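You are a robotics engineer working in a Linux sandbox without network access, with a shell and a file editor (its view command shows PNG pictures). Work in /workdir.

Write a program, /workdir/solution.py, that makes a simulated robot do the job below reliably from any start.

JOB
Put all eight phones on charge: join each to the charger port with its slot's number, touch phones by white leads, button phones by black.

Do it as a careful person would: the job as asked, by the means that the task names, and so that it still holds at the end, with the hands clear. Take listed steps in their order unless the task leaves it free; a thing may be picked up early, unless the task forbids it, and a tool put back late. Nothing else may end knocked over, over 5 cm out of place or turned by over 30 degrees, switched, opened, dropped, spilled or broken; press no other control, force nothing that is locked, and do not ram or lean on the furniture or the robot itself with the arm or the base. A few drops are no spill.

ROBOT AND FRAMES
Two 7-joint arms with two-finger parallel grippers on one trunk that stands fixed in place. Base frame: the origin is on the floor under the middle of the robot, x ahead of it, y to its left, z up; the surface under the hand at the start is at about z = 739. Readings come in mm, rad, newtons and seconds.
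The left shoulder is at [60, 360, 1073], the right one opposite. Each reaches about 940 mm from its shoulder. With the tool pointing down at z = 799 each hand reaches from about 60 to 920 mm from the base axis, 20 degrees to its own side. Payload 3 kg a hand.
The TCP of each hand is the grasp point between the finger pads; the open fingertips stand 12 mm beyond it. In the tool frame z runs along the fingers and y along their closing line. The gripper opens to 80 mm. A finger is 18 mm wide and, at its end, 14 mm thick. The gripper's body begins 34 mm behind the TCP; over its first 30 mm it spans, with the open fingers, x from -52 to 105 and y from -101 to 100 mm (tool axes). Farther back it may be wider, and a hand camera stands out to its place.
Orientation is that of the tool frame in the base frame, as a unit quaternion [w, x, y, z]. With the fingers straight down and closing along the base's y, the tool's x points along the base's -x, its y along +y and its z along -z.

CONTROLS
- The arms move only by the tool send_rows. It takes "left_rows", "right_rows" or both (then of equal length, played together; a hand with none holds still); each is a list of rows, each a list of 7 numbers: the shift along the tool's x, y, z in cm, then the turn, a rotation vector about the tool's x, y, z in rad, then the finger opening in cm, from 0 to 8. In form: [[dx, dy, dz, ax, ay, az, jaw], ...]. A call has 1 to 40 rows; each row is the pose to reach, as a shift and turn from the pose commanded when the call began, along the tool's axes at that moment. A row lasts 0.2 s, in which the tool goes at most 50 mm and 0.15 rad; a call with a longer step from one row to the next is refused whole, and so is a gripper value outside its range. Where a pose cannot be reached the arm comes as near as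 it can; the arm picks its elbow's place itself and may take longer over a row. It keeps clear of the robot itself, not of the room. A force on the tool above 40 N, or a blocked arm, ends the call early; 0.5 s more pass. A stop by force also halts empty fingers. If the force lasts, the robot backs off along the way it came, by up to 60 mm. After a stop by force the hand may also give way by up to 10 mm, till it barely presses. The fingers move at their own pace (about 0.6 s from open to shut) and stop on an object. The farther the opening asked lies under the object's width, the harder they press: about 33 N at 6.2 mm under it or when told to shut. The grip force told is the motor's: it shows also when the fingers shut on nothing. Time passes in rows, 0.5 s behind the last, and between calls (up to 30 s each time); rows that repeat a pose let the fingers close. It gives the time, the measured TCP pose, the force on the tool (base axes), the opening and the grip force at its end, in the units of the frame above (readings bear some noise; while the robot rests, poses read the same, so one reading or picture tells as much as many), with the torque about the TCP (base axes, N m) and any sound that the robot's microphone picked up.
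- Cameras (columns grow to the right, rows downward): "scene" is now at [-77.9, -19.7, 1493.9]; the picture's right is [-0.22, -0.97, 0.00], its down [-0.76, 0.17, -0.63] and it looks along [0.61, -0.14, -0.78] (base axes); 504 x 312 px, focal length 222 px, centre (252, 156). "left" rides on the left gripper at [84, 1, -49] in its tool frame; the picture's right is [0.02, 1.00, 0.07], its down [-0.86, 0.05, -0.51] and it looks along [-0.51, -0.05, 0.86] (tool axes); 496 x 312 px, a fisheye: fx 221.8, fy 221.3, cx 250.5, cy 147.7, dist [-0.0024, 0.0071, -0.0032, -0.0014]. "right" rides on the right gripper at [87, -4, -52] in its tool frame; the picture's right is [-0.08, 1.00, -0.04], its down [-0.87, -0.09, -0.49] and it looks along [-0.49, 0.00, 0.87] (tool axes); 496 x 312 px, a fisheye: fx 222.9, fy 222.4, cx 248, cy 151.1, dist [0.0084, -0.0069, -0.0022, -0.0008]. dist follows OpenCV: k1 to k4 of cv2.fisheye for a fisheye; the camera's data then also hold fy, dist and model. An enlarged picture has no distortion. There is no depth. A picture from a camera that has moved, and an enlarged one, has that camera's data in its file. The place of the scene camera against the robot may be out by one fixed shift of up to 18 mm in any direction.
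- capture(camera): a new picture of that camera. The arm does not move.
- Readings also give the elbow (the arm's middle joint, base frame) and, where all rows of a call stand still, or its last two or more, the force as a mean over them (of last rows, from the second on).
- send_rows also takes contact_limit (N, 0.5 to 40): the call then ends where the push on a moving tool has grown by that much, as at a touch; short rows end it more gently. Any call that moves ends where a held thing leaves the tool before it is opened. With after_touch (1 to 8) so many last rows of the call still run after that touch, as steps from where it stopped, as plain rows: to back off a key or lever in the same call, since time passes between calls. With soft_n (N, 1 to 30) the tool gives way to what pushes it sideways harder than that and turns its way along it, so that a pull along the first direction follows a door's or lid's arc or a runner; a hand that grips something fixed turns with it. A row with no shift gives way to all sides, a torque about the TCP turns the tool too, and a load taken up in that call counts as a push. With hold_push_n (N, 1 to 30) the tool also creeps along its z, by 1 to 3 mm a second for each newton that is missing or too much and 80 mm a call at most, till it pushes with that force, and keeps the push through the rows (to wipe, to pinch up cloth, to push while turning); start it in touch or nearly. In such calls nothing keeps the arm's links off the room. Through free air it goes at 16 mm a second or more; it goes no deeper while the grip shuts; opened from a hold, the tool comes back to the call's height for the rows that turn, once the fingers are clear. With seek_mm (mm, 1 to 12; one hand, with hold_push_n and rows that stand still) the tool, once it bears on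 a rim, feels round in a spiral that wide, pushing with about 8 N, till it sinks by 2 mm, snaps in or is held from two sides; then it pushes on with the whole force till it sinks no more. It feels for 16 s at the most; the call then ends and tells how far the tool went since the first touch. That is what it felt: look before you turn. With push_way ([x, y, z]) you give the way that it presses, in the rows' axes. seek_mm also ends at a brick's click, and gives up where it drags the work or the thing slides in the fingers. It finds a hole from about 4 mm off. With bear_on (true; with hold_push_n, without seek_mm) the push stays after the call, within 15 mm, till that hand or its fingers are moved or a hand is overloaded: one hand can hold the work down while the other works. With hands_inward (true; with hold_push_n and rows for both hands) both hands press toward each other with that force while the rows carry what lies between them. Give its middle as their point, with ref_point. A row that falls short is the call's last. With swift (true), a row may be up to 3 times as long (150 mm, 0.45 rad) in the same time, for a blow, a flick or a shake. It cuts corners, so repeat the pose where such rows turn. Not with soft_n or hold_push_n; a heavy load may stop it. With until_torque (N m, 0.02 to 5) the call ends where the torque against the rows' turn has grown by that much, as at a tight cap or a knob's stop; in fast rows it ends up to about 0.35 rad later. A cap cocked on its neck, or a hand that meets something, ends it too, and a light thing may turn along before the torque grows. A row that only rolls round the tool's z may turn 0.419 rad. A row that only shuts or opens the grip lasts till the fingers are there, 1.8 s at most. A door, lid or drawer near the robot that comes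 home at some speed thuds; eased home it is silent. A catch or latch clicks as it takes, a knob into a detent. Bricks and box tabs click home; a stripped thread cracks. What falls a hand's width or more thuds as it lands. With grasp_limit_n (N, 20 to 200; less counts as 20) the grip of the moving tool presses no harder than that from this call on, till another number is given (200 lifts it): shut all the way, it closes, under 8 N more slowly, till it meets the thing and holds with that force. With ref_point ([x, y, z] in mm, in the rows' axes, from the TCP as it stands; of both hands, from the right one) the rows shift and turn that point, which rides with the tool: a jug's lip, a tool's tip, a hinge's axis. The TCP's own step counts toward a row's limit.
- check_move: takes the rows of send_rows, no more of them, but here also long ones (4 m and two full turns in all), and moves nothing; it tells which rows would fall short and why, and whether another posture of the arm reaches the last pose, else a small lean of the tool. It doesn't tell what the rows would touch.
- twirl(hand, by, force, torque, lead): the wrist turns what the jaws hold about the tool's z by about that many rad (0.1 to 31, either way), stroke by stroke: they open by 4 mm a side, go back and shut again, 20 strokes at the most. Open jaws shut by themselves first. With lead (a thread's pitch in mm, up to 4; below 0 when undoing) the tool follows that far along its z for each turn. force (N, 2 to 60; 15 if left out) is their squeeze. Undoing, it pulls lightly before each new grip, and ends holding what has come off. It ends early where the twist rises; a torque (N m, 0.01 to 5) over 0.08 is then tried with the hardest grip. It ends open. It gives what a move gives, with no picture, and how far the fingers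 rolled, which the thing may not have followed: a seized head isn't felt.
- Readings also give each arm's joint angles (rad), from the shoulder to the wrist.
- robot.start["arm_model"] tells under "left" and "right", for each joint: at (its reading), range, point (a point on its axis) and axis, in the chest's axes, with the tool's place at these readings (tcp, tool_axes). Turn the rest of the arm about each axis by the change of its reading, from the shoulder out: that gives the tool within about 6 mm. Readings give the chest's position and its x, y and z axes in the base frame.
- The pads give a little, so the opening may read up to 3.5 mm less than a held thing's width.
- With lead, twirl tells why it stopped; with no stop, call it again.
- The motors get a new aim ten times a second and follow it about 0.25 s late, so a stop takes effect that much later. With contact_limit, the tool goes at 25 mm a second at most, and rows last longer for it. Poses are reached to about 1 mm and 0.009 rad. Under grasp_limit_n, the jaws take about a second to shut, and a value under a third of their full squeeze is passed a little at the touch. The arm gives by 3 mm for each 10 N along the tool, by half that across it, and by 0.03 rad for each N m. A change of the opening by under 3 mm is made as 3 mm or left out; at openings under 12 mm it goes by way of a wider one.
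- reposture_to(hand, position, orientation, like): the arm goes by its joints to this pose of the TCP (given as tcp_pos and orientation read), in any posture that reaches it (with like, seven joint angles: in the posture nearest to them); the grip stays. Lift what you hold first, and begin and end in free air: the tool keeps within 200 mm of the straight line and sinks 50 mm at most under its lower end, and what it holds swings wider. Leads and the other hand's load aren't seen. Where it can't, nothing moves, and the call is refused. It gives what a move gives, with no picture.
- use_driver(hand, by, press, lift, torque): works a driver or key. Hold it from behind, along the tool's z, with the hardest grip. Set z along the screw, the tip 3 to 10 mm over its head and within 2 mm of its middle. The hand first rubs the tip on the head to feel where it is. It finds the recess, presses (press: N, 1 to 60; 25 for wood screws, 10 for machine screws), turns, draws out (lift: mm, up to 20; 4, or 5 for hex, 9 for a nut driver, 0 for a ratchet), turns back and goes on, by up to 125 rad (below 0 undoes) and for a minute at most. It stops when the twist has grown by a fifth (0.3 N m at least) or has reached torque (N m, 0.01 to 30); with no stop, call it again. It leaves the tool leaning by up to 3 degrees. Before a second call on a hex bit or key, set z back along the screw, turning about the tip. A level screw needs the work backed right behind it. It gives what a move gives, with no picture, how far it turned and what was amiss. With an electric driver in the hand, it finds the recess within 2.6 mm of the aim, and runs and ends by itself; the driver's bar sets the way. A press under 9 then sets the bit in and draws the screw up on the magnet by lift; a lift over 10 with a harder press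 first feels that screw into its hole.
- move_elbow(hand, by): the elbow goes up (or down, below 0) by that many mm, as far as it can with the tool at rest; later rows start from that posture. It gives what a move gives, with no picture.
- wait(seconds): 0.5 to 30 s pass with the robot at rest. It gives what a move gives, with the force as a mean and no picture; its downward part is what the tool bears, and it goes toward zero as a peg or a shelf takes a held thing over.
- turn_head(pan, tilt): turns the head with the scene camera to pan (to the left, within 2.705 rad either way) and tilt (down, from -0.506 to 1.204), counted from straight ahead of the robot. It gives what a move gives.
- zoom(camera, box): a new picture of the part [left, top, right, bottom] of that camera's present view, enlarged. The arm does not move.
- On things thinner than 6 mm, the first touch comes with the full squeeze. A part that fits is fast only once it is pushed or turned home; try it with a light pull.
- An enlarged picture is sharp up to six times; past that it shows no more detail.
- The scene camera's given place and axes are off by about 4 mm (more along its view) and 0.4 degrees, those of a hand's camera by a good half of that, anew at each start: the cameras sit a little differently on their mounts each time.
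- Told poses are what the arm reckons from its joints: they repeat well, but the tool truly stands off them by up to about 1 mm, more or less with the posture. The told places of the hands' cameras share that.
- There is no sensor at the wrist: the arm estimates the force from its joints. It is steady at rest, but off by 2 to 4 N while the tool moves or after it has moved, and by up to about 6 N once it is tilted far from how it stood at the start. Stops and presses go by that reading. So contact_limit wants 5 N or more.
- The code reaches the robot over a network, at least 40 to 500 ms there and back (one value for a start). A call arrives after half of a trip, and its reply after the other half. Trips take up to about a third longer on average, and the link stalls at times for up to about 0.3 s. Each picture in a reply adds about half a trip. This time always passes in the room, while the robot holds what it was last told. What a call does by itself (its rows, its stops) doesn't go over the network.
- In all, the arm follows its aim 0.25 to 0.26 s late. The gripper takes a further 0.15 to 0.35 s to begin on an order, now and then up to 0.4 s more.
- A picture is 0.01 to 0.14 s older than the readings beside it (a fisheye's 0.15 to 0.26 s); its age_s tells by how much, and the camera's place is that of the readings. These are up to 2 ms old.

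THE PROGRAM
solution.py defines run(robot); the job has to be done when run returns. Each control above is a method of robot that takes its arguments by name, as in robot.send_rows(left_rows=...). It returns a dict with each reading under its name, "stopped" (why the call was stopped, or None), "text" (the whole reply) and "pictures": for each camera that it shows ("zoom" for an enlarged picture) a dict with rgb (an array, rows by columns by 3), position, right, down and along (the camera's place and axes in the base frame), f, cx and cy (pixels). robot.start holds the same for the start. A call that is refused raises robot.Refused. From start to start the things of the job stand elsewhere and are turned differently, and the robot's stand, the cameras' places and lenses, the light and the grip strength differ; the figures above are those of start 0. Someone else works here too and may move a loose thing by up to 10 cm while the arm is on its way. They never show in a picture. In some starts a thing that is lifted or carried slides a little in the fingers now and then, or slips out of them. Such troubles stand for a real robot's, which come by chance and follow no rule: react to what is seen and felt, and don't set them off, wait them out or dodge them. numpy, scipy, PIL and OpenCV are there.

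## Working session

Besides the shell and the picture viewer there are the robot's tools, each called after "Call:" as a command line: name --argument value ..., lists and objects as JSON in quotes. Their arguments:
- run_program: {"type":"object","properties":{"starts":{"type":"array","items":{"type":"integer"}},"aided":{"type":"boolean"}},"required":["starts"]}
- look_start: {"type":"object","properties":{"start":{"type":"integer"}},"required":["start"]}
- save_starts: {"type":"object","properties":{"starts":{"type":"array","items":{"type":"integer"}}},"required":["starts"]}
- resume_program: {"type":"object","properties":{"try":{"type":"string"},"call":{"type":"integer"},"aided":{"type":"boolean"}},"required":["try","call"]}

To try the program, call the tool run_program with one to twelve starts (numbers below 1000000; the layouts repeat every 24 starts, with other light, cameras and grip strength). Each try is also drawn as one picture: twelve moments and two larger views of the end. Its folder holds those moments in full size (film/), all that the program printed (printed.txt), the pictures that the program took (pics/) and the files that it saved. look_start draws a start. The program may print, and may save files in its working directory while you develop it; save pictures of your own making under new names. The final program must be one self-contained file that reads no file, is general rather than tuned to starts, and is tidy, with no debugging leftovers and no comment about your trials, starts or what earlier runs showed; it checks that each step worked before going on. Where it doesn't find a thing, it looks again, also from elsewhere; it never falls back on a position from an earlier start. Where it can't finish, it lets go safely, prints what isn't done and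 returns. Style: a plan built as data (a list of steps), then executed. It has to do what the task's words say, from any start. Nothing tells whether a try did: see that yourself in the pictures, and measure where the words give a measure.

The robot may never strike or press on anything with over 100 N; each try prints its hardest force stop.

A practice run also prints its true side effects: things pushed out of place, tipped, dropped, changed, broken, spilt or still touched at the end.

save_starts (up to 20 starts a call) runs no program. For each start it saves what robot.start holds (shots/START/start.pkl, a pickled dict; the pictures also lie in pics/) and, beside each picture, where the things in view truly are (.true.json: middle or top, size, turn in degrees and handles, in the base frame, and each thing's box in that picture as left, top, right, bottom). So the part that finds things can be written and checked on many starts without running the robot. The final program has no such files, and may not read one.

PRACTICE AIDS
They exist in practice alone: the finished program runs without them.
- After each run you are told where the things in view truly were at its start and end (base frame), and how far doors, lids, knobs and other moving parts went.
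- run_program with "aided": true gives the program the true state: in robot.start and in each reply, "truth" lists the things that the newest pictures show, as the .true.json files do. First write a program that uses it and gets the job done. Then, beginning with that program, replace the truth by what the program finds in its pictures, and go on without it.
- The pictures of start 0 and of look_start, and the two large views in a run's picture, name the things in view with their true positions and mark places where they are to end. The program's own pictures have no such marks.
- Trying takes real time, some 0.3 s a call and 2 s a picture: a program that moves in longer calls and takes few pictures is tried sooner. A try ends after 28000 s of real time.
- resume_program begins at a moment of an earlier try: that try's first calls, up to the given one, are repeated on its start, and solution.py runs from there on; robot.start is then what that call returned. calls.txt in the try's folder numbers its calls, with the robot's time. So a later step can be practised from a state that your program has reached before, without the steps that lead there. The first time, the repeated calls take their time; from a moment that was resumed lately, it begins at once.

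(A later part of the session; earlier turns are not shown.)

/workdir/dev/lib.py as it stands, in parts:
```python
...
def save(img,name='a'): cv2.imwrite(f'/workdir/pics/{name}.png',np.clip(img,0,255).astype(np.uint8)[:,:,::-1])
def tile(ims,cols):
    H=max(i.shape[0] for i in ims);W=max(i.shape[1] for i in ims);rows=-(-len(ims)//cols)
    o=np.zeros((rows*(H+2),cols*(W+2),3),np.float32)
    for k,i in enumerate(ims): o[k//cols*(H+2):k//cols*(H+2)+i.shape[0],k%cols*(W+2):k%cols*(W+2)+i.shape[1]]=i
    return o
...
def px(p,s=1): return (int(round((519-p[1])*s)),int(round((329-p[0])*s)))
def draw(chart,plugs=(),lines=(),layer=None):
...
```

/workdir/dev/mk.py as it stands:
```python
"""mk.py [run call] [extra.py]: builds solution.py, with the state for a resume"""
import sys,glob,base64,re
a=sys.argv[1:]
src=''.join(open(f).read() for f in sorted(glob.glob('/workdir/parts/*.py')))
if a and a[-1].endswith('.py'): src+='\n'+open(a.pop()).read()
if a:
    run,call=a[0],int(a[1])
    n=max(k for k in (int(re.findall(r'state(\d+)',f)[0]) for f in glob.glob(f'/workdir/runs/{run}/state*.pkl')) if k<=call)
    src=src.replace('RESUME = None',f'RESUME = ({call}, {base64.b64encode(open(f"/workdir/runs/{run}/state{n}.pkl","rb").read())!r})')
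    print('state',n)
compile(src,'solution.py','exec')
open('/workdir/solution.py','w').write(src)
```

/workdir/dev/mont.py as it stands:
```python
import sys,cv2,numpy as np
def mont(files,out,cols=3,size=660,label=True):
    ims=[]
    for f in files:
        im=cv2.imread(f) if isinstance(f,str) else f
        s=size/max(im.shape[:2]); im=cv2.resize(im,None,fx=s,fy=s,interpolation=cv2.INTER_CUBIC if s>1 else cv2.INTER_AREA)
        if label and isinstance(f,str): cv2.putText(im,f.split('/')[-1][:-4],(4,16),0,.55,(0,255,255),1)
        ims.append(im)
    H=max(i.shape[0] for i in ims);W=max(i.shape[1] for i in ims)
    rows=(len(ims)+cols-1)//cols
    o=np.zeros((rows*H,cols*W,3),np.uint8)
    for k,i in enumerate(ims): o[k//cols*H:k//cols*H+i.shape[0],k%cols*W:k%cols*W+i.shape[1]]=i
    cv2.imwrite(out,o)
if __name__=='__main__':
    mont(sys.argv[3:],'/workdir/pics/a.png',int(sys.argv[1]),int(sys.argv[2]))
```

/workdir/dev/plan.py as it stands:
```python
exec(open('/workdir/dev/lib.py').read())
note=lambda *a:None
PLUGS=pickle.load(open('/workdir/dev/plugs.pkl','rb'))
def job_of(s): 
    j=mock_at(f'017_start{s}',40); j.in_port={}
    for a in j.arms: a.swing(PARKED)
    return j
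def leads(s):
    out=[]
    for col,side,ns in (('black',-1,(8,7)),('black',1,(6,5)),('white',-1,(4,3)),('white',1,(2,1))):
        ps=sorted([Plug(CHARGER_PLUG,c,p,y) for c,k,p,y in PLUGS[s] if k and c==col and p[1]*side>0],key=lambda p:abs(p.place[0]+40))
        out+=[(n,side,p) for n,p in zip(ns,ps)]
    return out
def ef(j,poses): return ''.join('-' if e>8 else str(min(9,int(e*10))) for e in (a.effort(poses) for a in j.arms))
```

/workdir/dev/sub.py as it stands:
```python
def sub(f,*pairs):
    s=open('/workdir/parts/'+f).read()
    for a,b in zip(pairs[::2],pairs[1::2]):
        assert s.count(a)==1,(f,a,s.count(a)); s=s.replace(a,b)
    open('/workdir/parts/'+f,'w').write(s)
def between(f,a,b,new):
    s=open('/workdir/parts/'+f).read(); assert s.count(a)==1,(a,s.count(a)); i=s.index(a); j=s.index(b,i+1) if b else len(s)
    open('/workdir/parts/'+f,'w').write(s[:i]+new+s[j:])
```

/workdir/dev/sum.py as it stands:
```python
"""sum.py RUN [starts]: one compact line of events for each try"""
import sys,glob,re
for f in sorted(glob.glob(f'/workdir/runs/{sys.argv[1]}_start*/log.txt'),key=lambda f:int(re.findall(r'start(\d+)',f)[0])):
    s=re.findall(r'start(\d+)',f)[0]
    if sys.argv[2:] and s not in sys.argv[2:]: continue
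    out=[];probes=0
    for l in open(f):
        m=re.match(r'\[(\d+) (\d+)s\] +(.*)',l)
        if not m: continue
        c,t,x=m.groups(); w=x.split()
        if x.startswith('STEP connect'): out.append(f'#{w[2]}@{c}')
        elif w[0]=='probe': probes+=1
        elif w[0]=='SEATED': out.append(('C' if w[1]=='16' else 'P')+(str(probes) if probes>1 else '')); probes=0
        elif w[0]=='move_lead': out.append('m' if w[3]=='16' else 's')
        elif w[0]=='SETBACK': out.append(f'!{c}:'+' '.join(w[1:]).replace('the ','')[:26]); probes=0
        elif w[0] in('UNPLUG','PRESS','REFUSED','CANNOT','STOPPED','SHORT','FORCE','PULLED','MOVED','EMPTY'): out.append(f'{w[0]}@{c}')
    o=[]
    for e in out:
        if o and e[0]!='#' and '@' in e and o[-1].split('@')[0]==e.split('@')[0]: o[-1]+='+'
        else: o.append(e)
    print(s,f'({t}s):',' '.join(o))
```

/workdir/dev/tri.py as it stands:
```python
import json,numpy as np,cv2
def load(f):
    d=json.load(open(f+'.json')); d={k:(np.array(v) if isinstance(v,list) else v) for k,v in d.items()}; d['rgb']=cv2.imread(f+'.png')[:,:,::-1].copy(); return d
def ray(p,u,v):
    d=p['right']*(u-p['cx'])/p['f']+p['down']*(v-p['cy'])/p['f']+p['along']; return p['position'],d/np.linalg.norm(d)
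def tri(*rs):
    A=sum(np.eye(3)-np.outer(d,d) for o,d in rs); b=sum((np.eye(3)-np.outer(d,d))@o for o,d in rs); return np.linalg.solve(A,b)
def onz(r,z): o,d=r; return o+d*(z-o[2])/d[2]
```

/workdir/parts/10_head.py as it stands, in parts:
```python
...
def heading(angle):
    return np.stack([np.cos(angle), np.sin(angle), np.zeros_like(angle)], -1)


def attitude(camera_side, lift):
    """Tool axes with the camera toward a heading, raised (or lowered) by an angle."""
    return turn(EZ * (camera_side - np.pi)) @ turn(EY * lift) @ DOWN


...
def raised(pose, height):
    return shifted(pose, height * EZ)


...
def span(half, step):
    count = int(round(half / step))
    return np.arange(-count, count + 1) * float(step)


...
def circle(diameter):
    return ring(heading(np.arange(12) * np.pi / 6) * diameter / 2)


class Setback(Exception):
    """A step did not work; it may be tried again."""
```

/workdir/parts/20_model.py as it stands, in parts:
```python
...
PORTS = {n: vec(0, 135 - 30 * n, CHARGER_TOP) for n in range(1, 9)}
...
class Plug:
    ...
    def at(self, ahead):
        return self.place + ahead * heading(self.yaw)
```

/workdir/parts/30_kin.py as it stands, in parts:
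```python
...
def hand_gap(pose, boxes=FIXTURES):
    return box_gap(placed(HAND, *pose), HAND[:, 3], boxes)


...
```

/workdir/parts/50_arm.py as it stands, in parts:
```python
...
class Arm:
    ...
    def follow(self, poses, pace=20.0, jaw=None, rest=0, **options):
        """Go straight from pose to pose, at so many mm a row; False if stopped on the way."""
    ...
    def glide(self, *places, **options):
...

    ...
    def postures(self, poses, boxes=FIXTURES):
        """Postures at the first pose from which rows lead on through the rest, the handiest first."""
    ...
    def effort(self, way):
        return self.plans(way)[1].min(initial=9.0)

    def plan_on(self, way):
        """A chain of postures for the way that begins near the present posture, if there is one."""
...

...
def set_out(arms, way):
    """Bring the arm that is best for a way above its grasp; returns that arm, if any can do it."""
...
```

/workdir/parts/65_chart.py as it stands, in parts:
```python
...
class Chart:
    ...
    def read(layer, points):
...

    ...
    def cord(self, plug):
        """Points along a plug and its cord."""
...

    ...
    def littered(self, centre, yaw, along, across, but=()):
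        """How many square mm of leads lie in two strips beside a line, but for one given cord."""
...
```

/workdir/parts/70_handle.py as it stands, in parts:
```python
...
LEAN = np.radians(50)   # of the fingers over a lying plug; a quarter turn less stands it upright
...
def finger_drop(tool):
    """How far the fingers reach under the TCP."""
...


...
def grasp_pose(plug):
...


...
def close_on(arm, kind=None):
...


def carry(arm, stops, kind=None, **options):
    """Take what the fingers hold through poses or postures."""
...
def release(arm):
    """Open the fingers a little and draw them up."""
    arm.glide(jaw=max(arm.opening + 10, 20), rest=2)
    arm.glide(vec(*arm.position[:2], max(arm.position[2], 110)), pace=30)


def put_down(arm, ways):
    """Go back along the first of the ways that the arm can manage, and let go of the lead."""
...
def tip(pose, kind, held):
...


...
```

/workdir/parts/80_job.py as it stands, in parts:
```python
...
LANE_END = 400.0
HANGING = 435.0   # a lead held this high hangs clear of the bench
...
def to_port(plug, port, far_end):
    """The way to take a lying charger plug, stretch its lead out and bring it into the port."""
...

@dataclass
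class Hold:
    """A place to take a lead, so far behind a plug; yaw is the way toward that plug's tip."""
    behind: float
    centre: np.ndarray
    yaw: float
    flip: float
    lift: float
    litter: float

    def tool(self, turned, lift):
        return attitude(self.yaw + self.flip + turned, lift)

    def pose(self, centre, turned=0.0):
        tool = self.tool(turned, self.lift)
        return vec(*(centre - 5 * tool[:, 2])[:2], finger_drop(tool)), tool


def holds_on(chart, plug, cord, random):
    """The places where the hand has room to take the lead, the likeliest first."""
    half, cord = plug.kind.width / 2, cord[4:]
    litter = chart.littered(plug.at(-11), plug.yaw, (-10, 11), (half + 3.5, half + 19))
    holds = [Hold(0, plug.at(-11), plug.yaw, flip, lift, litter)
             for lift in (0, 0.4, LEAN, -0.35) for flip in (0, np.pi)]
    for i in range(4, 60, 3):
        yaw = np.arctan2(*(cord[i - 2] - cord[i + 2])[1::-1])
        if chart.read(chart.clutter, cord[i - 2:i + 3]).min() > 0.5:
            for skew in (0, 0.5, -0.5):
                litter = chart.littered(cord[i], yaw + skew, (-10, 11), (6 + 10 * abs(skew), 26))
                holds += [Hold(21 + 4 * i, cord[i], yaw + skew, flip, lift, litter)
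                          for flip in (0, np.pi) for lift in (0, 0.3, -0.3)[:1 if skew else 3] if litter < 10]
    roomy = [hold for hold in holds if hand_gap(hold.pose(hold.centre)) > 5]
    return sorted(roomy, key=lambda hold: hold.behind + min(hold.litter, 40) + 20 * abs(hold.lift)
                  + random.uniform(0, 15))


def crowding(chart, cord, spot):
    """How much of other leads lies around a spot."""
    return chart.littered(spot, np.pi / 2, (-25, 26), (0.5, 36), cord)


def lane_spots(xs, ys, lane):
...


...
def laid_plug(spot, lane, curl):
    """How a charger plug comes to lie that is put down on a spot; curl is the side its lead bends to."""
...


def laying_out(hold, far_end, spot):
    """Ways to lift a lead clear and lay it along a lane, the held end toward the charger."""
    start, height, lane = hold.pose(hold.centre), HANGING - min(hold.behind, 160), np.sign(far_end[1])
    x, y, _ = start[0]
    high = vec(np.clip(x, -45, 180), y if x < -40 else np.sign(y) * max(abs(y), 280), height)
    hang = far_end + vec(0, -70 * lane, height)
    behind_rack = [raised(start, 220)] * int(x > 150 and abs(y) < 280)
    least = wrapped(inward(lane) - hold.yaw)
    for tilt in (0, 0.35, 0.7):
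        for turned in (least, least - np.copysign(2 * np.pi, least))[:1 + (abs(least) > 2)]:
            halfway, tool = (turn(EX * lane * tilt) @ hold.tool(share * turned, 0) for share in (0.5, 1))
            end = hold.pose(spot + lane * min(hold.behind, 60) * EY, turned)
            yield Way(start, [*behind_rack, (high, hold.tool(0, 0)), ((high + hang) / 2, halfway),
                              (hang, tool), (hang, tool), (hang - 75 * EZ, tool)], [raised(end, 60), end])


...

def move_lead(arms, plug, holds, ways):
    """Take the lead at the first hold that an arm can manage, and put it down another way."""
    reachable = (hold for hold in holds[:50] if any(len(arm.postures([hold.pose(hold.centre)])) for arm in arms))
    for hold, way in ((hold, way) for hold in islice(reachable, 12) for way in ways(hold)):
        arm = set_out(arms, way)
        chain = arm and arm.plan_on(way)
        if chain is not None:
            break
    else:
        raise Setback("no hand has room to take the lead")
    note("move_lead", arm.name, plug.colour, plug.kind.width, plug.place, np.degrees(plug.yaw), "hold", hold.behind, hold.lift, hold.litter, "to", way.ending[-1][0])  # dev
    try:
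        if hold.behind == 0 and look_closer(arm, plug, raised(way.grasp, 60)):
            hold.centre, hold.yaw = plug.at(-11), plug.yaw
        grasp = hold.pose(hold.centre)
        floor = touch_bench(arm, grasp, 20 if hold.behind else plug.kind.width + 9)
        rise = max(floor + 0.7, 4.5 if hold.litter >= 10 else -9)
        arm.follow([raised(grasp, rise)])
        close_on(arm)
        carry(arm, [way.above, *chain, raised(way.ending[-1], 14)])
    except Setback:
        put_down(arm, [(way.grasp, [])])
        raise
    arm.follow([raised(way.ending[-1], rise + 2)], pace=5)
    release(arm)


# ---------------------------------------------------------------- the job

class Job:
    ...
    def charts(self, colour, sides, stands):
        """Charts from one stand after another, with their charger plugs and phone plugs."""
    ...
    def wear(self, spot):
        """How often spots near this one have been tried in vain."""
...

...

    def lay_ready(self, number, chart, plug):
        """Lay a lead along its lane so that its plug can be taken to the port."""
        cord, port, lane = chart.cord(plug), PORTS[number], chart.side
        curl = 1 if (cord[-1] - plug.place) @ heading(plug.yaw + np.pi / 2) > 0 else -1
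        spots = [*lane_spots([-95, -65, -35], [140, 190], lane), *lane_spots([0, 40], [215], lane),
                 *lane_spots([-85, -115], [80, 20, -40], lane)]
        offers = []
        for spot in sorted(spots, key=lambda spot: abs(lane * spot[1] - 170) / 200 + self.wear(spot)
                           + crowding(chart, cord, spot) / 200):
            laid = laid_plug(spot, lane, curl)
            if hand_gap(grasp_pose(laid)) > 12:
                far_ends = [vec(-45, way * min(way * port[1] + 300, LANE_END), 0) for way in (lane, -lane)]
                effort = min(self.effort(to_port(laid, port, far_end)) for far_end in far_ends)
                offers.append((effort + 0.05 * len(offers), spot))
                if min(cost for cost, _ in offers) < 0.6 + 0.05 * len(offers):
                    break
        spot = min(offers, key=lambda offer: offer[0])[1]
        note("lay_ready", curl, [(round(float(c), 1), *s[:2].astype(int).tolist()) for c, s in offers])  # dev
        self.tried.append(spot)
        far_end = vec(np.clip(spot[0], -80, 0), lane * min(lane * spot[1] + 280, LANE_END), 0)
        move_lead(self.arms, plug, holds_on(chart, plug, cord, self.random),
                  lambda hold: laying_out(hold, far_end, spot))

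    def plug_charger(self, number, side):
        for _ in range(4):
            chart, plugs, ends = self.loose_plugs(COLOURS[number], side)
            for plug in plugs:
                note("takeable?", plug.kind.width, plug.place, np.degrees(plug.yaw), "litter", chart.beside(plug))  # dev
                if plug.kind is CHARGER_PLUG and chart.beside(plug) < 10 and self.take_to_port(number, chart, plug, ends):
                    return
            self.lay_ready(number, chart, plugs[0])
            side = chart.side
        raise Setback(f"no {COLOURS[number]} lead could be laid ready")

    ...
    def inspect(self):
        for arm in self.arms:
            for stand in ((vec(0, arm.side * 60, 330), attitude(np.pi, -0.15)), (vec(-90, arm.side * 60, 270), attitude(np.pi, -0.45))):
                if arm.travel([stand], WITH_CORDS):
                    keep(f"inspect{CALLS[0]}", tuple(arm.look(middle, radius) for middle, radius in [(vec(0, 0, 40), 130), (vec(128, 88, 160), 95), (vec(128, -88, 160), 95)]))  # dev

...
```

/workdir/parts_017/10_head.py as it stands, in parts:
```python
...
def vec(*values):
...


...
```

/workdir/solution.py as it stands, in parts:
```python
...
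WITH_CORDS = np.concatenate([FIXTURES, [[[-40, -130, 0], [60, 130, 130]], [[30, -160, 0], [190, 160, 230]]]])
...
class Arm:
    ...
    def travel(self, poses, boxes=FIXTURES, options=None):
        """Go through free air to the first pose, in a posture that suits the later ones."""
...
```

```bash
cd /workdir && cat > /tmp/t2.py <<'E'
exec(open('/workdir/dev/plan.py').read())
ims=[]
for s,n in ((2,3),(3,3),(8,3),(9,3),(10,1),(11,1),(6,7),(6,3)):
    _,side,p=[l for l in leads(s) if l[0]==n][0]
    ch=charts(s)['left' if side>0 else 'right']; j=job_of(s); cord=ch.cord(p)
    H=holds_on(ch,p,cord,j.random)
    ok=[h for h in H[:60] if any(len(a.postures([h.pose(h.centre)])) for a in j.arms)]
    print(s,n,p.place,len(H),len(ok),[(int(h.behind),round(h.flip),round(float(h.lift),1)) for h in ok[:9]])
    a=j.arm_at[side]
    for h in ok[:2]:
        w=next(laying_out(h,vec(-65,side*400,0),vec(-65,side*140,0)))
        print('    ',[len(a.postures([x])) for x in (w.grasp,raised(w.grasp,50),w.above,*w.through,*w.ending)],[round(float(a.effort(w)),1) for w in laying_out(h,vec(-65,side*400,0),vec(-65,side*140,0))])
    im=draw(ch,[p],[cord])
    for h in H: cv2.circle(im,px(h.centre),4,(0,255,0) if any(h is o for o in ok) else (255,255,0),1)
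    ims.append(im[:520,60:500] if side>0 else im[:520,540:980])
save(cv2.resize(tile(ims,4),None,fx=.85,fy=.85,interpolation=cv2.INTER_AREA))
E
python /tmp/t2.py
```

```text
2 3 [229.74 -86.94   4.5 ] 0 0 []
3 3 [ 214.44 -192.32    4.5 ] 0 0 []
8 3 [ 222.64 -116.79    4.5 ] 0 0 []
9 3 [ 214.88 -238.8     4.5 ] 0 0 []
10 1 [229.73 103.47   4.5 ] 0 0 []
11 1 [222.15 238.1    4.5 ] 0 0 []
6 7 [-142.26 -228.15    4.5 ] 158 60 [(0, 3, 0.0), (0, 3, 0.4), (0, 0, 0.4), (0, 0, 0.0), (0, 0, -0.3), (0, 3, -0.3), (61, 0, 0.0), (0, 0, 0.9), (0, 3, 0.9)]
     [13, 5, 2, 20, 19, 18, 15, 17, 20, 20] [9.0, 9.0, 9.0]
     [19, 14, 15, 20, 19, 18, 18, 18, 20, 20] [0.9, 0.9, 0.8]
6 3 [ 236.87 -230.03    4.5 ] 1 1 [(193, 0, -0.3)]
     [18, 18, 20, 20, 18, 12, 14, 13, 19, 20] [0.3, 0.3, 0.3]
```

View /workdir/pics/a.png

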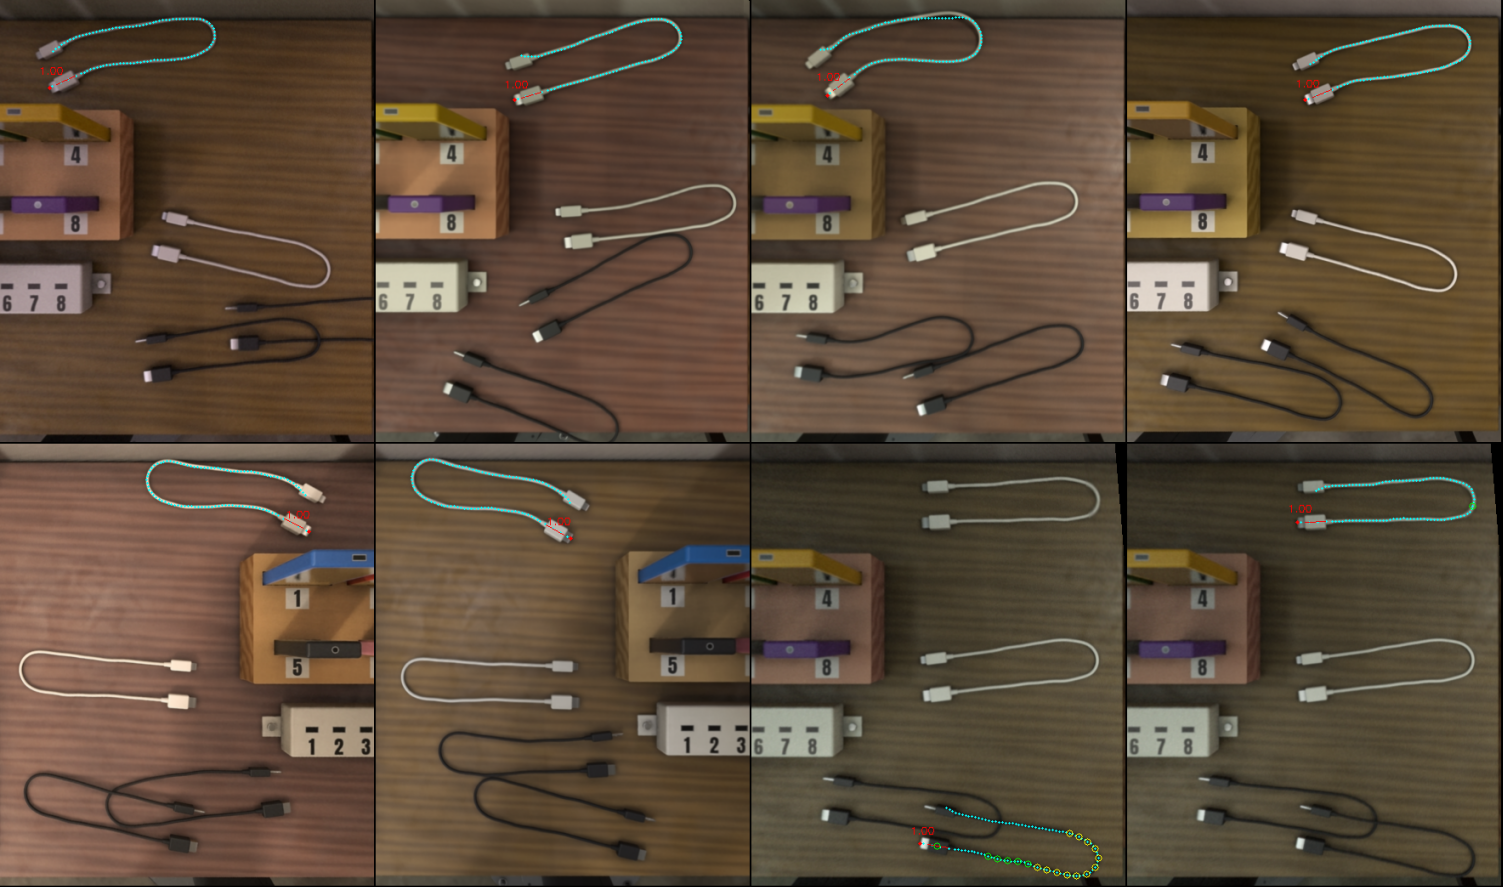

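```bash
cd /workdir && python - <<'E'
exec(open('dev/sub.py').read())
between('80_job.py','@dataclass\nclass Hold','def crowding','''@dataclass
class Hold:
    """A place to take a lead, so far behind a plug; yaw is the way toward that plug's tip."""
    behind: float
    centre: np.ndarray
    yaw: float
    skew: float
    lift: float
    jaw: float
    litter: float

    def tool(self, turned, lift):
        return attitude(self.yaw + self.skew + turned, lift)

    def pose(self, centre, turned=0.0):
        tool = self.tool(turned, self.lift)
        return vec(*(centre - 5 * tool[:, 2])[:2], finger_drop(tool)), tool


def holds_on(chart, plug, cord, random):
    """The places where the hand has room to take the lead, the likeliest first."""
    jaw, cord = plug.kind.width + 9, cord[4:]
    litter = chart.littered(plug.at(-11), plug.yaw, (-10, 11), (jaw / 2 - 1, jaw / 2 + 15))
    holds = [Hold(0, plug.at(-11), plug.yaw, flip, lift, jaw, litter)
             for lift in (0, 0.4, LEAN, -0.35) for flip in (0, np.pi)]
    for i in range(4, 62, 2):
        yaw = np.arctan2(*(cord[i - 2] - cord[i + 2])[1::-1])
        for skew in span(1, 0.25) if chart.read(chart.clutter, cord[i - 2:i + 3]).min() > 0.5 else ():
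            jaw = 18 + 22 * abs(np.tan(skew))
            litter = chart.littered(cord[i], yaw + skew, (-10, 11), (jaw / 2 - 2, jaw / 2 + 16))
            holds += [Hold(21 + 4 * i, cord[i], yaw, skew + flip, lift, jaw, litter)
                      for flip in (0, np.pi) for lift in (0, 0.25, -0.25, -0.45) if litter < 10]
    roomy = [hold for hold in holds if hand_gap(hold.pose(hold.centre)) > 6]
    return sorted(roomy, key=lambda hold: hold.behind + hold.jaw + min(hold.litter, 40)
                  + abs(hold.lift) * (150 if hold.behind else 15) + random.uniform(0, 15))


''')
between('80_job.py','def move_lead(','# ---------------------------------------------------------------- the job','''def dragging(hold):
    """Ways to draw a lead over the bench, from the wall into the open."""
    start, side = hold.pose(hold.centre), np.sign(hold.centre[1])
    for y in (400, 370):
        path = [hold.pose(vec(x, side * y, 0)) for x in (min(hold.centre[0], 245), 90)]
        yield Way(start, [], [raised(start, 100), start, *path])


def take_hold(arms, plug, holds, ways):
    """Shut the fingers at the first hold from which an arm can go one of the ways."""
    reachable = (hold for hold in holds[:80] if any(len(arm.postures([hold.pose(hold.centre)])) for arm in arms))
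    for hold, way in ((hold, way) for hold in islice(reachable, 12) for way in ways(hold)):
        arm = set_out(arms, way)
        chain = arm and arm.plan_on(way)
        if chain is not None:
            break
    else:
        raise Setback("no hand has room to take the lead")
    note("move_lead", arm.name, plug.colour, plug.kind.width, plug.place, np.degrees(plug.yaw), "hold", hold.behind, hold.skew, hold.lift, hold.litter, "to", way.ending[-1][0])  # dev
    if hold.behind == 0 and look_closer(arm, plug, raised(way.grasp, 60)):
        hold.centre, hold.yaw = plug.at(-11), plug.yaw
    grasp = hold.pose(hold.centre)
    floor = touch_bench(arm, grasp, hold.jaw)
    rise = max(floor + (0.3 if hold.behind else 0.7), 4.5 if hold.litter >= 10 else -9)
    arm.follow([raised(grasp, rise)])
    close_on(arm)
    return arm, way, chain, rise


def drag_lead(arms, plug, holds):
    arm, way, _, rise = take_hold(arms, plug, holds, dragging)
    arm.follow([raised(pose, rise + 1.5) for pose in way.ending[2:]], pace=12)
    release(arm)


def move_lead(arms, plug, holds, ways):
    """Lift a lead and put it down another way."""
    arm, way, chain, rise = take_hold(arms, plug, holds, ways)
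    try:
        carry(arm, [way.above, *chain, raised(way.ending[-1], 14)])
    except Setback:
        put_down(arm, [(way.grasp, [])])
        raise
    arm.follow([raised(way.ending[-1], rise + 2)], pace=5)
    release(arm)


''')
between('80_job.py','    def lay_ready(','    def plug_charger','''    def lay_ready(self, number, chart, plug):
        """Lay a lead along its lane so that its plug can be taken to the port."""
        cord, port, lane = chart.cord(plug), PORTS[number], chart.side
        holds = holds_on(chart, plug, cord, self.random)
        if holds and holds[0].behind and holds[0].centre[0] > 200:
            return drag_lead(self.arms, plug, holds)
        curl = 1 if (cord[-1] - plug.place) @ heading(plug.yaw + np.pi / 2) > 0 else -1
        far_ends = [vec(-45, way * min(way * port[1] + 300, LANE_END), 0) for way in (lane, -lane)]

        def cost(spot):
            laid = laid_plug(spot, lane, curl)
            efforts = [self.effort(to_port(laid, port, end)) for end in far_ends if hand_gap(grasp_pose(laid)) > 12]
            return (min(efforts, default=9) + abs(lane * spot[1] - 170) / 400 + self.wear(spot)
                    + crowding(chart, cord, spot) / 300)

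        spots = sorted([*lane_spots([-90, -50], [140, 190], lane), *lane_spots([0, 40], [215], lane),
                        *lane_spots([-85, -115], [80, 0], lane)], key=cost)[:3]
        note("lay_ready", curl, [(round(float(cost(s)), 1), *s[:2].astype(int).tolist()) for s in spots])  # dev
        self.tried.append(spots[0])
        return move_lead(self.arms, plug, holds,
                         lambda hold: (way for spot in spots for way in laying_out(hold, lane, spot)))

''')
sub('80_job.py','def laying_out(hold, far_end, spot):','def laying_out(hold, lane, spot):',
'''start, height, lane = hold.pose(hold.centre), HANGING - min(hold.behind, 160), np.sign(far_end[1])''','''start, height = hold.pose(hold.centre), HANGING - min(hold.behind, 160)''',
'''hang = far_end + vec(0, -70 * lane, height)''','''hang = vec(np.clip(spot[0], -80, 0), lane * (min(lane * spot[1] + 280, LANE_END) - 70), height)''',
'for tilt in (0, 0.35, 0.7):','for tilt in (0, 0.6):')
sub('70_handle.py','''    arm.glide(vec(*arm.position[:2], max(arm.position[2], 110)), pace=30)''','''    arm.glide(vec(*arm.position[:2], max(arm.position[2], 112)), pace=30)''')
E
cat > /tmp/t2.py <<'E'
exec(open('/workdir/dev/plan.py').read())
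def note(*a):
    if a[0] in('lay_ready','move_lead','no route','CANNOT follow from'): print('   ',*[x.round(1) if isinstance(x,(np.ndarray,np.floating)) else x for x in a[:2 if a[0]=='no route' else 99]])
class Done(Exception): pass
look_closer=lambda *a:False
def touch_bench(*a): raise Done
for s in map(int,sys.argv[1:]):
    ch=charts(s)
    for n,side,p in leads(s):
        j=job_of(s); port=PORTS[n]
        if j.effort(to_port(p,port,vec(-45,side*min(side*port[1]+315,400),0)))<3: continue
        t=time.time(); print(s,n,end='')
        try: j.lay_ready(n,ch['left' if side>0 else 'right'],p)
        except Done: pass
        except Setback as e: print('   FAIL',e)
        if time.time()-t>10: print('    ',round(time.time()-t),'s')
E
export OMP_NUM_THREADS=1; (python /tmp/t2.py 1 2 3 4 5 6 > /tmp/o1 2>&1 &  python /tmp/t2.py 7 8 9 10 11 >/tmp/o2 2>&1; wait); cat /tmp/o1 /tmp/o2
```

```text
1 1    lay_ready 1 [(0.9, -85, 80), (1.1, -115, 80), (1.4, -50, 190)]
    move_lead left white 16 [228.6 158.1   4.5] -62.0 hold 69 2.9 0 0 to [-85. 140.  12.]
     22 s
2 5    lay_ready 1 [(0.7, -115, 0), (1.1, 40, 215), (2.3, 0, 215)]
    move_lead right black 16 [-138.5  201.     4.5] -92.0 hold 0 3.141592653589793 0 0 to [-115.    0.   12.]
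     19 s
2 3    move_lead right white 16 [229.7 -86.9   4.5] 114.0 hold 165 0.8 -0.45 1 to [  87.9 -399.3   14.7]
3 3    move_lead right white 16 [ 214.4 -192.3    4.5] 106.0 hold 53 1.0 0 0 to [  90. -400.   12.]
5 3    lay_ready -1 [(0.7, 40, -215), (0.9, 0, -215), (9.1, -90, -140)]
    move_lead right white 16 [ 188.3 -209.2    4.5] 100.0 hold 37 3.6 0 0 to [  40. -252.   12.]
     11 s
6 7    lay_ready -1 [(1.2, 0, -215), (1.3, -85, -80), (1.3, -50, -190)]
    move_lead left black 16 [-142.3 -228.2    4.5] 80.0 hold 0 3.141592653589793 0 72 to [   0. -215.   12.]
     21 s
6 3    move_lead right white 16 [ 236.9 -230.     4.5] 92.0 hold 45 1.0 -0.25 0 to [  88.9 -399.4   13.9]
7 7    lay_ready 1 [(2.4, -90, -190), (9.4, -85, 0), (9.4, -115, 0)]
    move_lead right black 16 [-120.4 -115.6    4.5] 122.0 hold 0 3.141592653589793 0 0 to [ -90. -190.   12.]
8 3    move_lead right white 16 [ 222.6 -116.8    4.5] 128.0 hold 181 0.2 -0.45 0 to [  87.8 -399.9   14.7]
8 1    lay_ready 1 [(0.5, -85, 80), (0.5, -115, 80), (0.6, -115, 0)]
    move_lead left white 16 [177.2 243.7   4.5] -122.0 hold 0 3.141592653589793 0 0 to [-85.  80.  12.]
     20 s
9 3    move_lead right white 16 [ 214.9 -238.8    4.5] 112.0 hold 45 1.0 0 1 to [  90. -400.   12.]
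10 1    move_lead left white 16 [229.7 103.5   4.5] -118.0 hold 149 -1.0 -0.25 2 to [ 88.8 399.6  13.9]
11 1    move_lead left white 16 [222.1 238.1   4.5] -120.0 hold 37 -0.8 -0.25 1 to [ 88.9 399.5  13.9]
```

```bash
cd /workdir && python - <<'E'
exec(open('dev/sub.py').read())
sub('80_job.py','arm.travel([stand], WITH_CORDS)','arm.travel(arm.postures([stand], WITH_CORDS))')
s=open('dev/sum.py').read()
s=s.replace("'EMPTY')","'EMPTY','HEARD','PUT')").replace("        elif w[0]=='probe'","        elif w[0]=='rock' and out[-1]!='rock': out.append('rock')\n        elif w[0]=='probe'")
open('dev/sum.py','w').write(s)
E
python dev/mk.py && python -m pyflakes solution.py 2>/dev/null; python - <<'E'
import ast,builtins
src=open('/workdir/solution.py').read(); t=ast.parse(src)
defs={n.id for n in ast.walk(t) if isinstance(n,ast.Name) and isinstance(n.ctx,ast.Store)}|{n.name for n in ast.walk(t) if isinstance(n,(ast.FunctionDef,ast.ClassDef,ast.ExceptHandler))}|{n.arg for n in ast.walk(t) if isinstance(n,ast.arg)}|{(a.asname or a.name) for n in ast.walk(t) if isinstance(n,(ast.Import,ast.ImportFrom)) for a in n.names}
used={n.id for n in ast.walk(t) if isinstance(n,ast.Name) and isinstance(n.ctx,ast.Load)}
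print('undefined',used-defs-set(dir(builtins)))
E
```

```text
undefined set()
```

Call:
run_program --starts '[3,9]'

```text
start 3: the program ran to its end; ended at 1735 s after 1229 calls; force stops 1, the hardest at 40 N; side effects: none; picture: runs/018_start3/film.png
truly, at the start (base frame, mm): charging lead middle [568.0, 219.0, 740.0]; charger plug middle [548.0, 110.0, 742.0], turned -179.0 degrees; phone plug middle [590.0, 112.0, 742.0], turned -179.0 degrees; charging lead middle [700.0, 258.0, 740.0]; charger plug middle [633.0, 169.0, 742.0], turned 154.0 degrees; phone plug middle [672.0, 152.0, 742.0], turned 154.0 degrees; charging lead middle [560.0, -445.0, 740.0]; charger plug middle [533.0, -343.0, 742.0], turned 2.0 degrees; phone plug middle [569.0, -333.0, 742.0], turned 0.0 degrees; charging lead middle [755.0, -395.0, 740.0]; charger plug middle [708.0, -295.0, 742.0], turned 14.0 degrees; phone plug middle [749.0, -286.0, 742.0], turned 14.0 degrees; charging lead middle [405.0, 166.0, 740.0]; charger plug middle [399.0, 56.0, 742.0], turned -172.0 degrees; phone plug middle [441.0, 59.0, 742.0], turned -172.0 degrees; charging lead middle [508.0, 285.0, 740.0]
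truly, at the end (base frame, mm): charging lead middle [622.0, -8.0, 876.0]; charger plug middle [510.0, -3.0, 779.0], turned 86.0 degrees; phone plug middle [671.0, -45.0, 912.0], turned 86.0 degrees; charging lead middle [615.0, 43.0, 884.0]; charger plug middle [512.0, 28.0, 780.0], turned 87.0 degrees; phone plug middle [677.0, 43.0, 912.0], turned -94.0 degrees; charging lead middle [582.0, -156.0, 877.0]; charger plug middle [506.0, -63.0, 780.0], turned 87.0 degrees; phone plug middle [660.0, -219.0, 912.0], turned 88.0 degrees; charging lead middle [608.0, -88.0, 881.0]; charger plug middle [508.0, -33.0, 780.0], turned 87.0 degrees; phone plug middle [666.0, -132.0, 912.0], turned 89.0 degrees; charging lead middle [564.0, 0.0, 832.0]; charger plug middle [504.0, -93.0, 780.0], turned 87.0 degrees; phone plug middle [605.0, 48.0, 875.0], turned 86.0 degrees; charging lead middle [576.0, -48.0, 839.0]

start 9: the program ran to its end; ended at 2003 s after 1328 calls; force stops 0; side effects: none; picture: runs/018_start9/film.png
truly, at the start (base frame, mm): charging lead middle [513.0, 236.0, 747.0]; charger plug middle [500.0, 126.0, 749.0], turned -176.0 degrees; phone plug middle [542.0, 130.0, 748.0], turned -176.0 degrees; charging lead middle [661.0, 292.0, 747.0]; charger plug middle [632.0, 185.0, 749.0], turned 176.0 degrees; phone plug middle [674.0, 183.0, 748.0], turned 176.0 degrees; charging lead middle [537.0, -406.0, 747.0]; charger plug middle [535.0, -295.0, 749.0], turned -10.0 degrees; phone plug middle [576.0, -304.0, 748.0], turned -10.0 degrees; charging lead middle [780.0, -397.0, 747.0]; charger plug middle [722.0, -307.0, 749.0], turned 29.0 degrees; phone plug middle [759.0, -287.0, 748.0], turned 29.0 degrees; charging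 lead middle [331.0, 132.0, 747.0]; charger plug middle [322.0, 21.0, 749.0], turned -174.0 degrees; phone plug middle [364.0, 23.0, 749.0], turned -174.0 degrees; charging lead middle [382.0, 196.0, 747.0]
truly, at the end (base frame, mm): charging lead middle [587.0, 7.0, 884.0]; charger plug middle [474.0, -5.0, 786.0], turned 95.0 degrees; phone plug middle [639.0, -20.0, 920.0], turned 95.0 degrees; charging lead middle [569.0, 60.0, 886.0]; charger plug middle [471.0, 26.0, 786.0], turned 96.0 degrees; phone plug middle [632.0, 68.0, 918.0], turned -85.0 degrees; charging lead middle [583.0, -138.0, 872.0]; charger plug middle [480.0, -64.0, 787.0], turned 97.0 degrees; phone plug middle [658.0, -194.0, 918.0], turned 94.0 degrees; charging lead middle [573.0, -87.0, 885.0]; charger plug middle [477.0, -35.0, 786.0], turned 96.0 degrees; phone plug middle [650.0, -106.0, 919.0], turned 95.0 degrees; charging lead middle [557.0, -44.0, 844.0]; charger plug middle [486.0, -124.0, 786.0], turned 96.0 degrees; phone plug middle [569.0, -26.0, 881.0], turned 145.0 degrees; charging lead middle [531.0, 6.0, 842.0]
```

```bash
cd /workdir && python dev/sum.py 018; cat runs/018_start*/printed.txt; cp -r parts parts_018
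```

```text
3 (1730s): #8@39 C8 rock P2 #7@177 C P #6@271 C s s s P #5@455 C P2 #4@557 C s P #3@679 m C s s s s !890:lead's free end could not  #3@890 s P #2@977 STOPPED@998 PUT@998 !1000:hand was stopped with lead #2@1000 C P #1@1095 C P5
9 (1998s): #8@39 C s rock P #7@159 C P #6@256 C s P #5@395 rock C P #4@497 rock C s P #3@629 m C s s s s !842:lead's free end could not  #3@842 s s s s !999:lead's free end could not  #3@999 s s rock P #2@1113 C P2 #1@1214 C P
```

View /workdir/runs/018_start3/film.png

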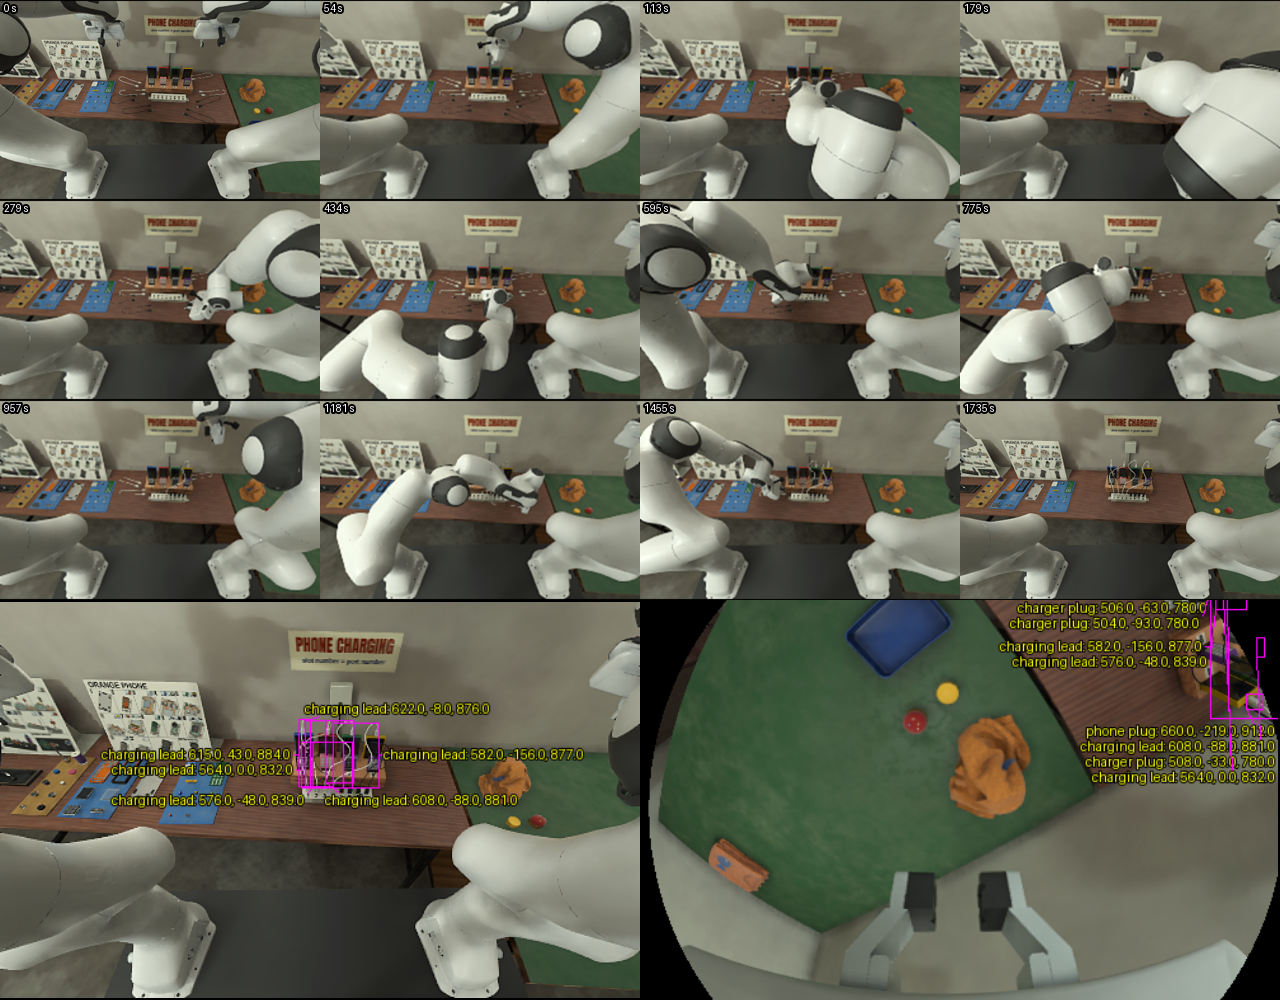

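```bash
cd /workdir && python - <<'E'
exec(open('/workdir/dev/lib.py').read())
ims=[]
for r in ('018_start3',):
    for f in sorted(glob.glob(f'runs/{r}/inspect*.pkl')):
        ims+=[cv2.resize(d['picture']['rgb'],(400,400),interpolation=cv2.INTER_AREA) for d in pickle.load(open(f,'rb'))]
print(len(ims)); save(tile(ims[:6],3))
E
grep -E "^\[(99[0-9]|100[0-1]) " runs/018_start3/log.txt | cut -c1-150; for s in 3 9; do grep -E "lies|closed|SEATED|mouth" runs/018_start$s/log.txt | grep -v "closed None" | sed 's/ [0-9]*s\]//; s/ \+/ /g' | awk '/mouth/{print $1,$2,$3,$5,$6,$7,$8,$9;next} {print}' | cut -c1-100 | head -44; break; done
```

```text
12
[992 1416s] fit 990 16 0.64 [-0.    1.16 -0.47] [0.   0.   0.51]
[992 1416s] fit 990 16 0.64 [ 0.01 -0.   -0.28] [-0.74 -2.14  0.02]
[992 1416s] lies white 16 0.64 [ 31.09 179.12   4.43] [-85.47  -2.14  -0.74]
[995 1424s] touch -2.66 [ 0.52 -1.77  0.6 ]
[997 1427s] closed 16 15.20 27.6
[998 1429s] STOPPED send_rows stopped in row 6 (left hand): the held thing left the tool; the commanded pose is now the measured one
[998 1429s] PUT DOWN 0.00
[1000 1432s] SETBACK the hand was stopped with the lead
[1000 1432s] STEP connect 2 1
[53 lies black 16 0.49 [ -63.92 -215.59 1.25] [116.48 -2.95 -1.69]
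[58 closed 16 15.20 27.6
[78 mouth right [ 0.19 -0.04 0.5 ]
[120 SEATED 16 (3.8, 0) 9.32 12.40 [ 3.71 -0.15 -9.32]
[138 lies black 9.50 0.44 [ -35.7 -346.31 5.19] [-101.38 3.46 -85.62]
[143 closed 9.50 9.00 28.4
[156 mouth right [ 0.76 -0.02 0.55] 0.66
[172 SEATED 9.50 (1.3, 0) 14.78 16.50 [ 1.13 -0.27 -14.78]
[190 lies black 16 0.52 [-127.93 -110. 4.29] [68.24 -2.79 3.83]
[195 closed 16 15.20 28.1
[215 mouth right [ 0.15 -0.09 0.54] 0.66
[222 SEATED 16 (0, 0) 8.37 12.60 [ 0.15 -0.41 -8.37]
[240 lies black 9.50 0.45 [ -21.71 -327.95 5.8 ] [-101.92 -0.08 89.74]
[245 closed 9.50 9.00 27.6
[258 mouth right [ 0.85 -0.14 0.48] 0.54
[266 SEATED 9.50 (0, 0) 12.15 13.80 [ -0.4 -0.34 -12.15]
[285 lies black 16 0.46 [-30.56 245.81 5.36] [-85.91 -2.27 -6.54]
[290 closed 16 15.50 28.1
[310 mouth left [-2.22 -0.83 -0.54] 0.57 [-1.19
[317 SEATED 16 (0, 0) 8.48 11.30 [-0.3 -0.35 -8.48]
[338 lies black 9.50 0.39 [ -5.09 265.02 3.05] [93.93 1.68 91.59]
[365 lies black 9.50 0.41 [-75.08 244.22 5.41] [88.41 4.38 84.83]
[392 lies black 9.50 0.38 [-107.34 265.06 6.38] [107.8 7.74 78.76]
[422 lies black 9.50 0.46 [-88.18 242.7 3.83] [ 92.02 9.75 -88.1 ]
[427 closed 9.50 8.70 28.0
[441 mouth left [-0.62 0.02 -1.33] 0.50 [
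[450 SEATED 9.50 (0, 0) 13.66 12.90 [ 0.47 -0.61 -13.66]
[469 lies black 16 0.48 [-112.77 114.67 4.76] [-78.37 -3.57 -6.29]
[474 closed 16 15.20 28.3
[494 mouth left [-2.78 -0.96 -0.22] 0.64 [-1.19
[502 SEATED 16 (0, 0) 9.45 12.80 [-0.13 -0.22 -9.45]
[520 lies black 9.50 0.51 [-55.61 278.16 3.6 ] [108.04 3.04 -6.15]
[525 closed 9.50 8.70 28.2
[538 mouth left [-1.89 -0.82 -0.13] 0.73 [-1.37
[552 SEATED 9.50 (1.3, 0) 13.11 16.20 [ 2.58 0.2 -13.11]
[572 lies white 16 0.68 [ 44.9 -250.91 4.99] [96.05 -2.15 -0.19]
[577 closed 16 15.50 28.4
[597 mouth right [-0.32 -0.42 0.55] 0.60 [-1.14
[604 SEATED 16 (0, 0) 8.64 11.80 [ 0.03 0.18 -8.64]
[623 lies white 12.50 0.54 [ -1.45 -254.02 5.31] [-79.67 -2.98 -15.84]
[650 lies white 12.50 0.65 [ -74.88 -251.71 5.37] [-90.08 -1.15 0.45]
[655 closed 12.50 11.50 28.2
[669 mouth right [0.47 0.07 0.51] 0.46 [-1.59
[674 SEATED 12.50 (0, 0) 6.80 10.40 [ 0.35 0.05 -6.8 ]
```

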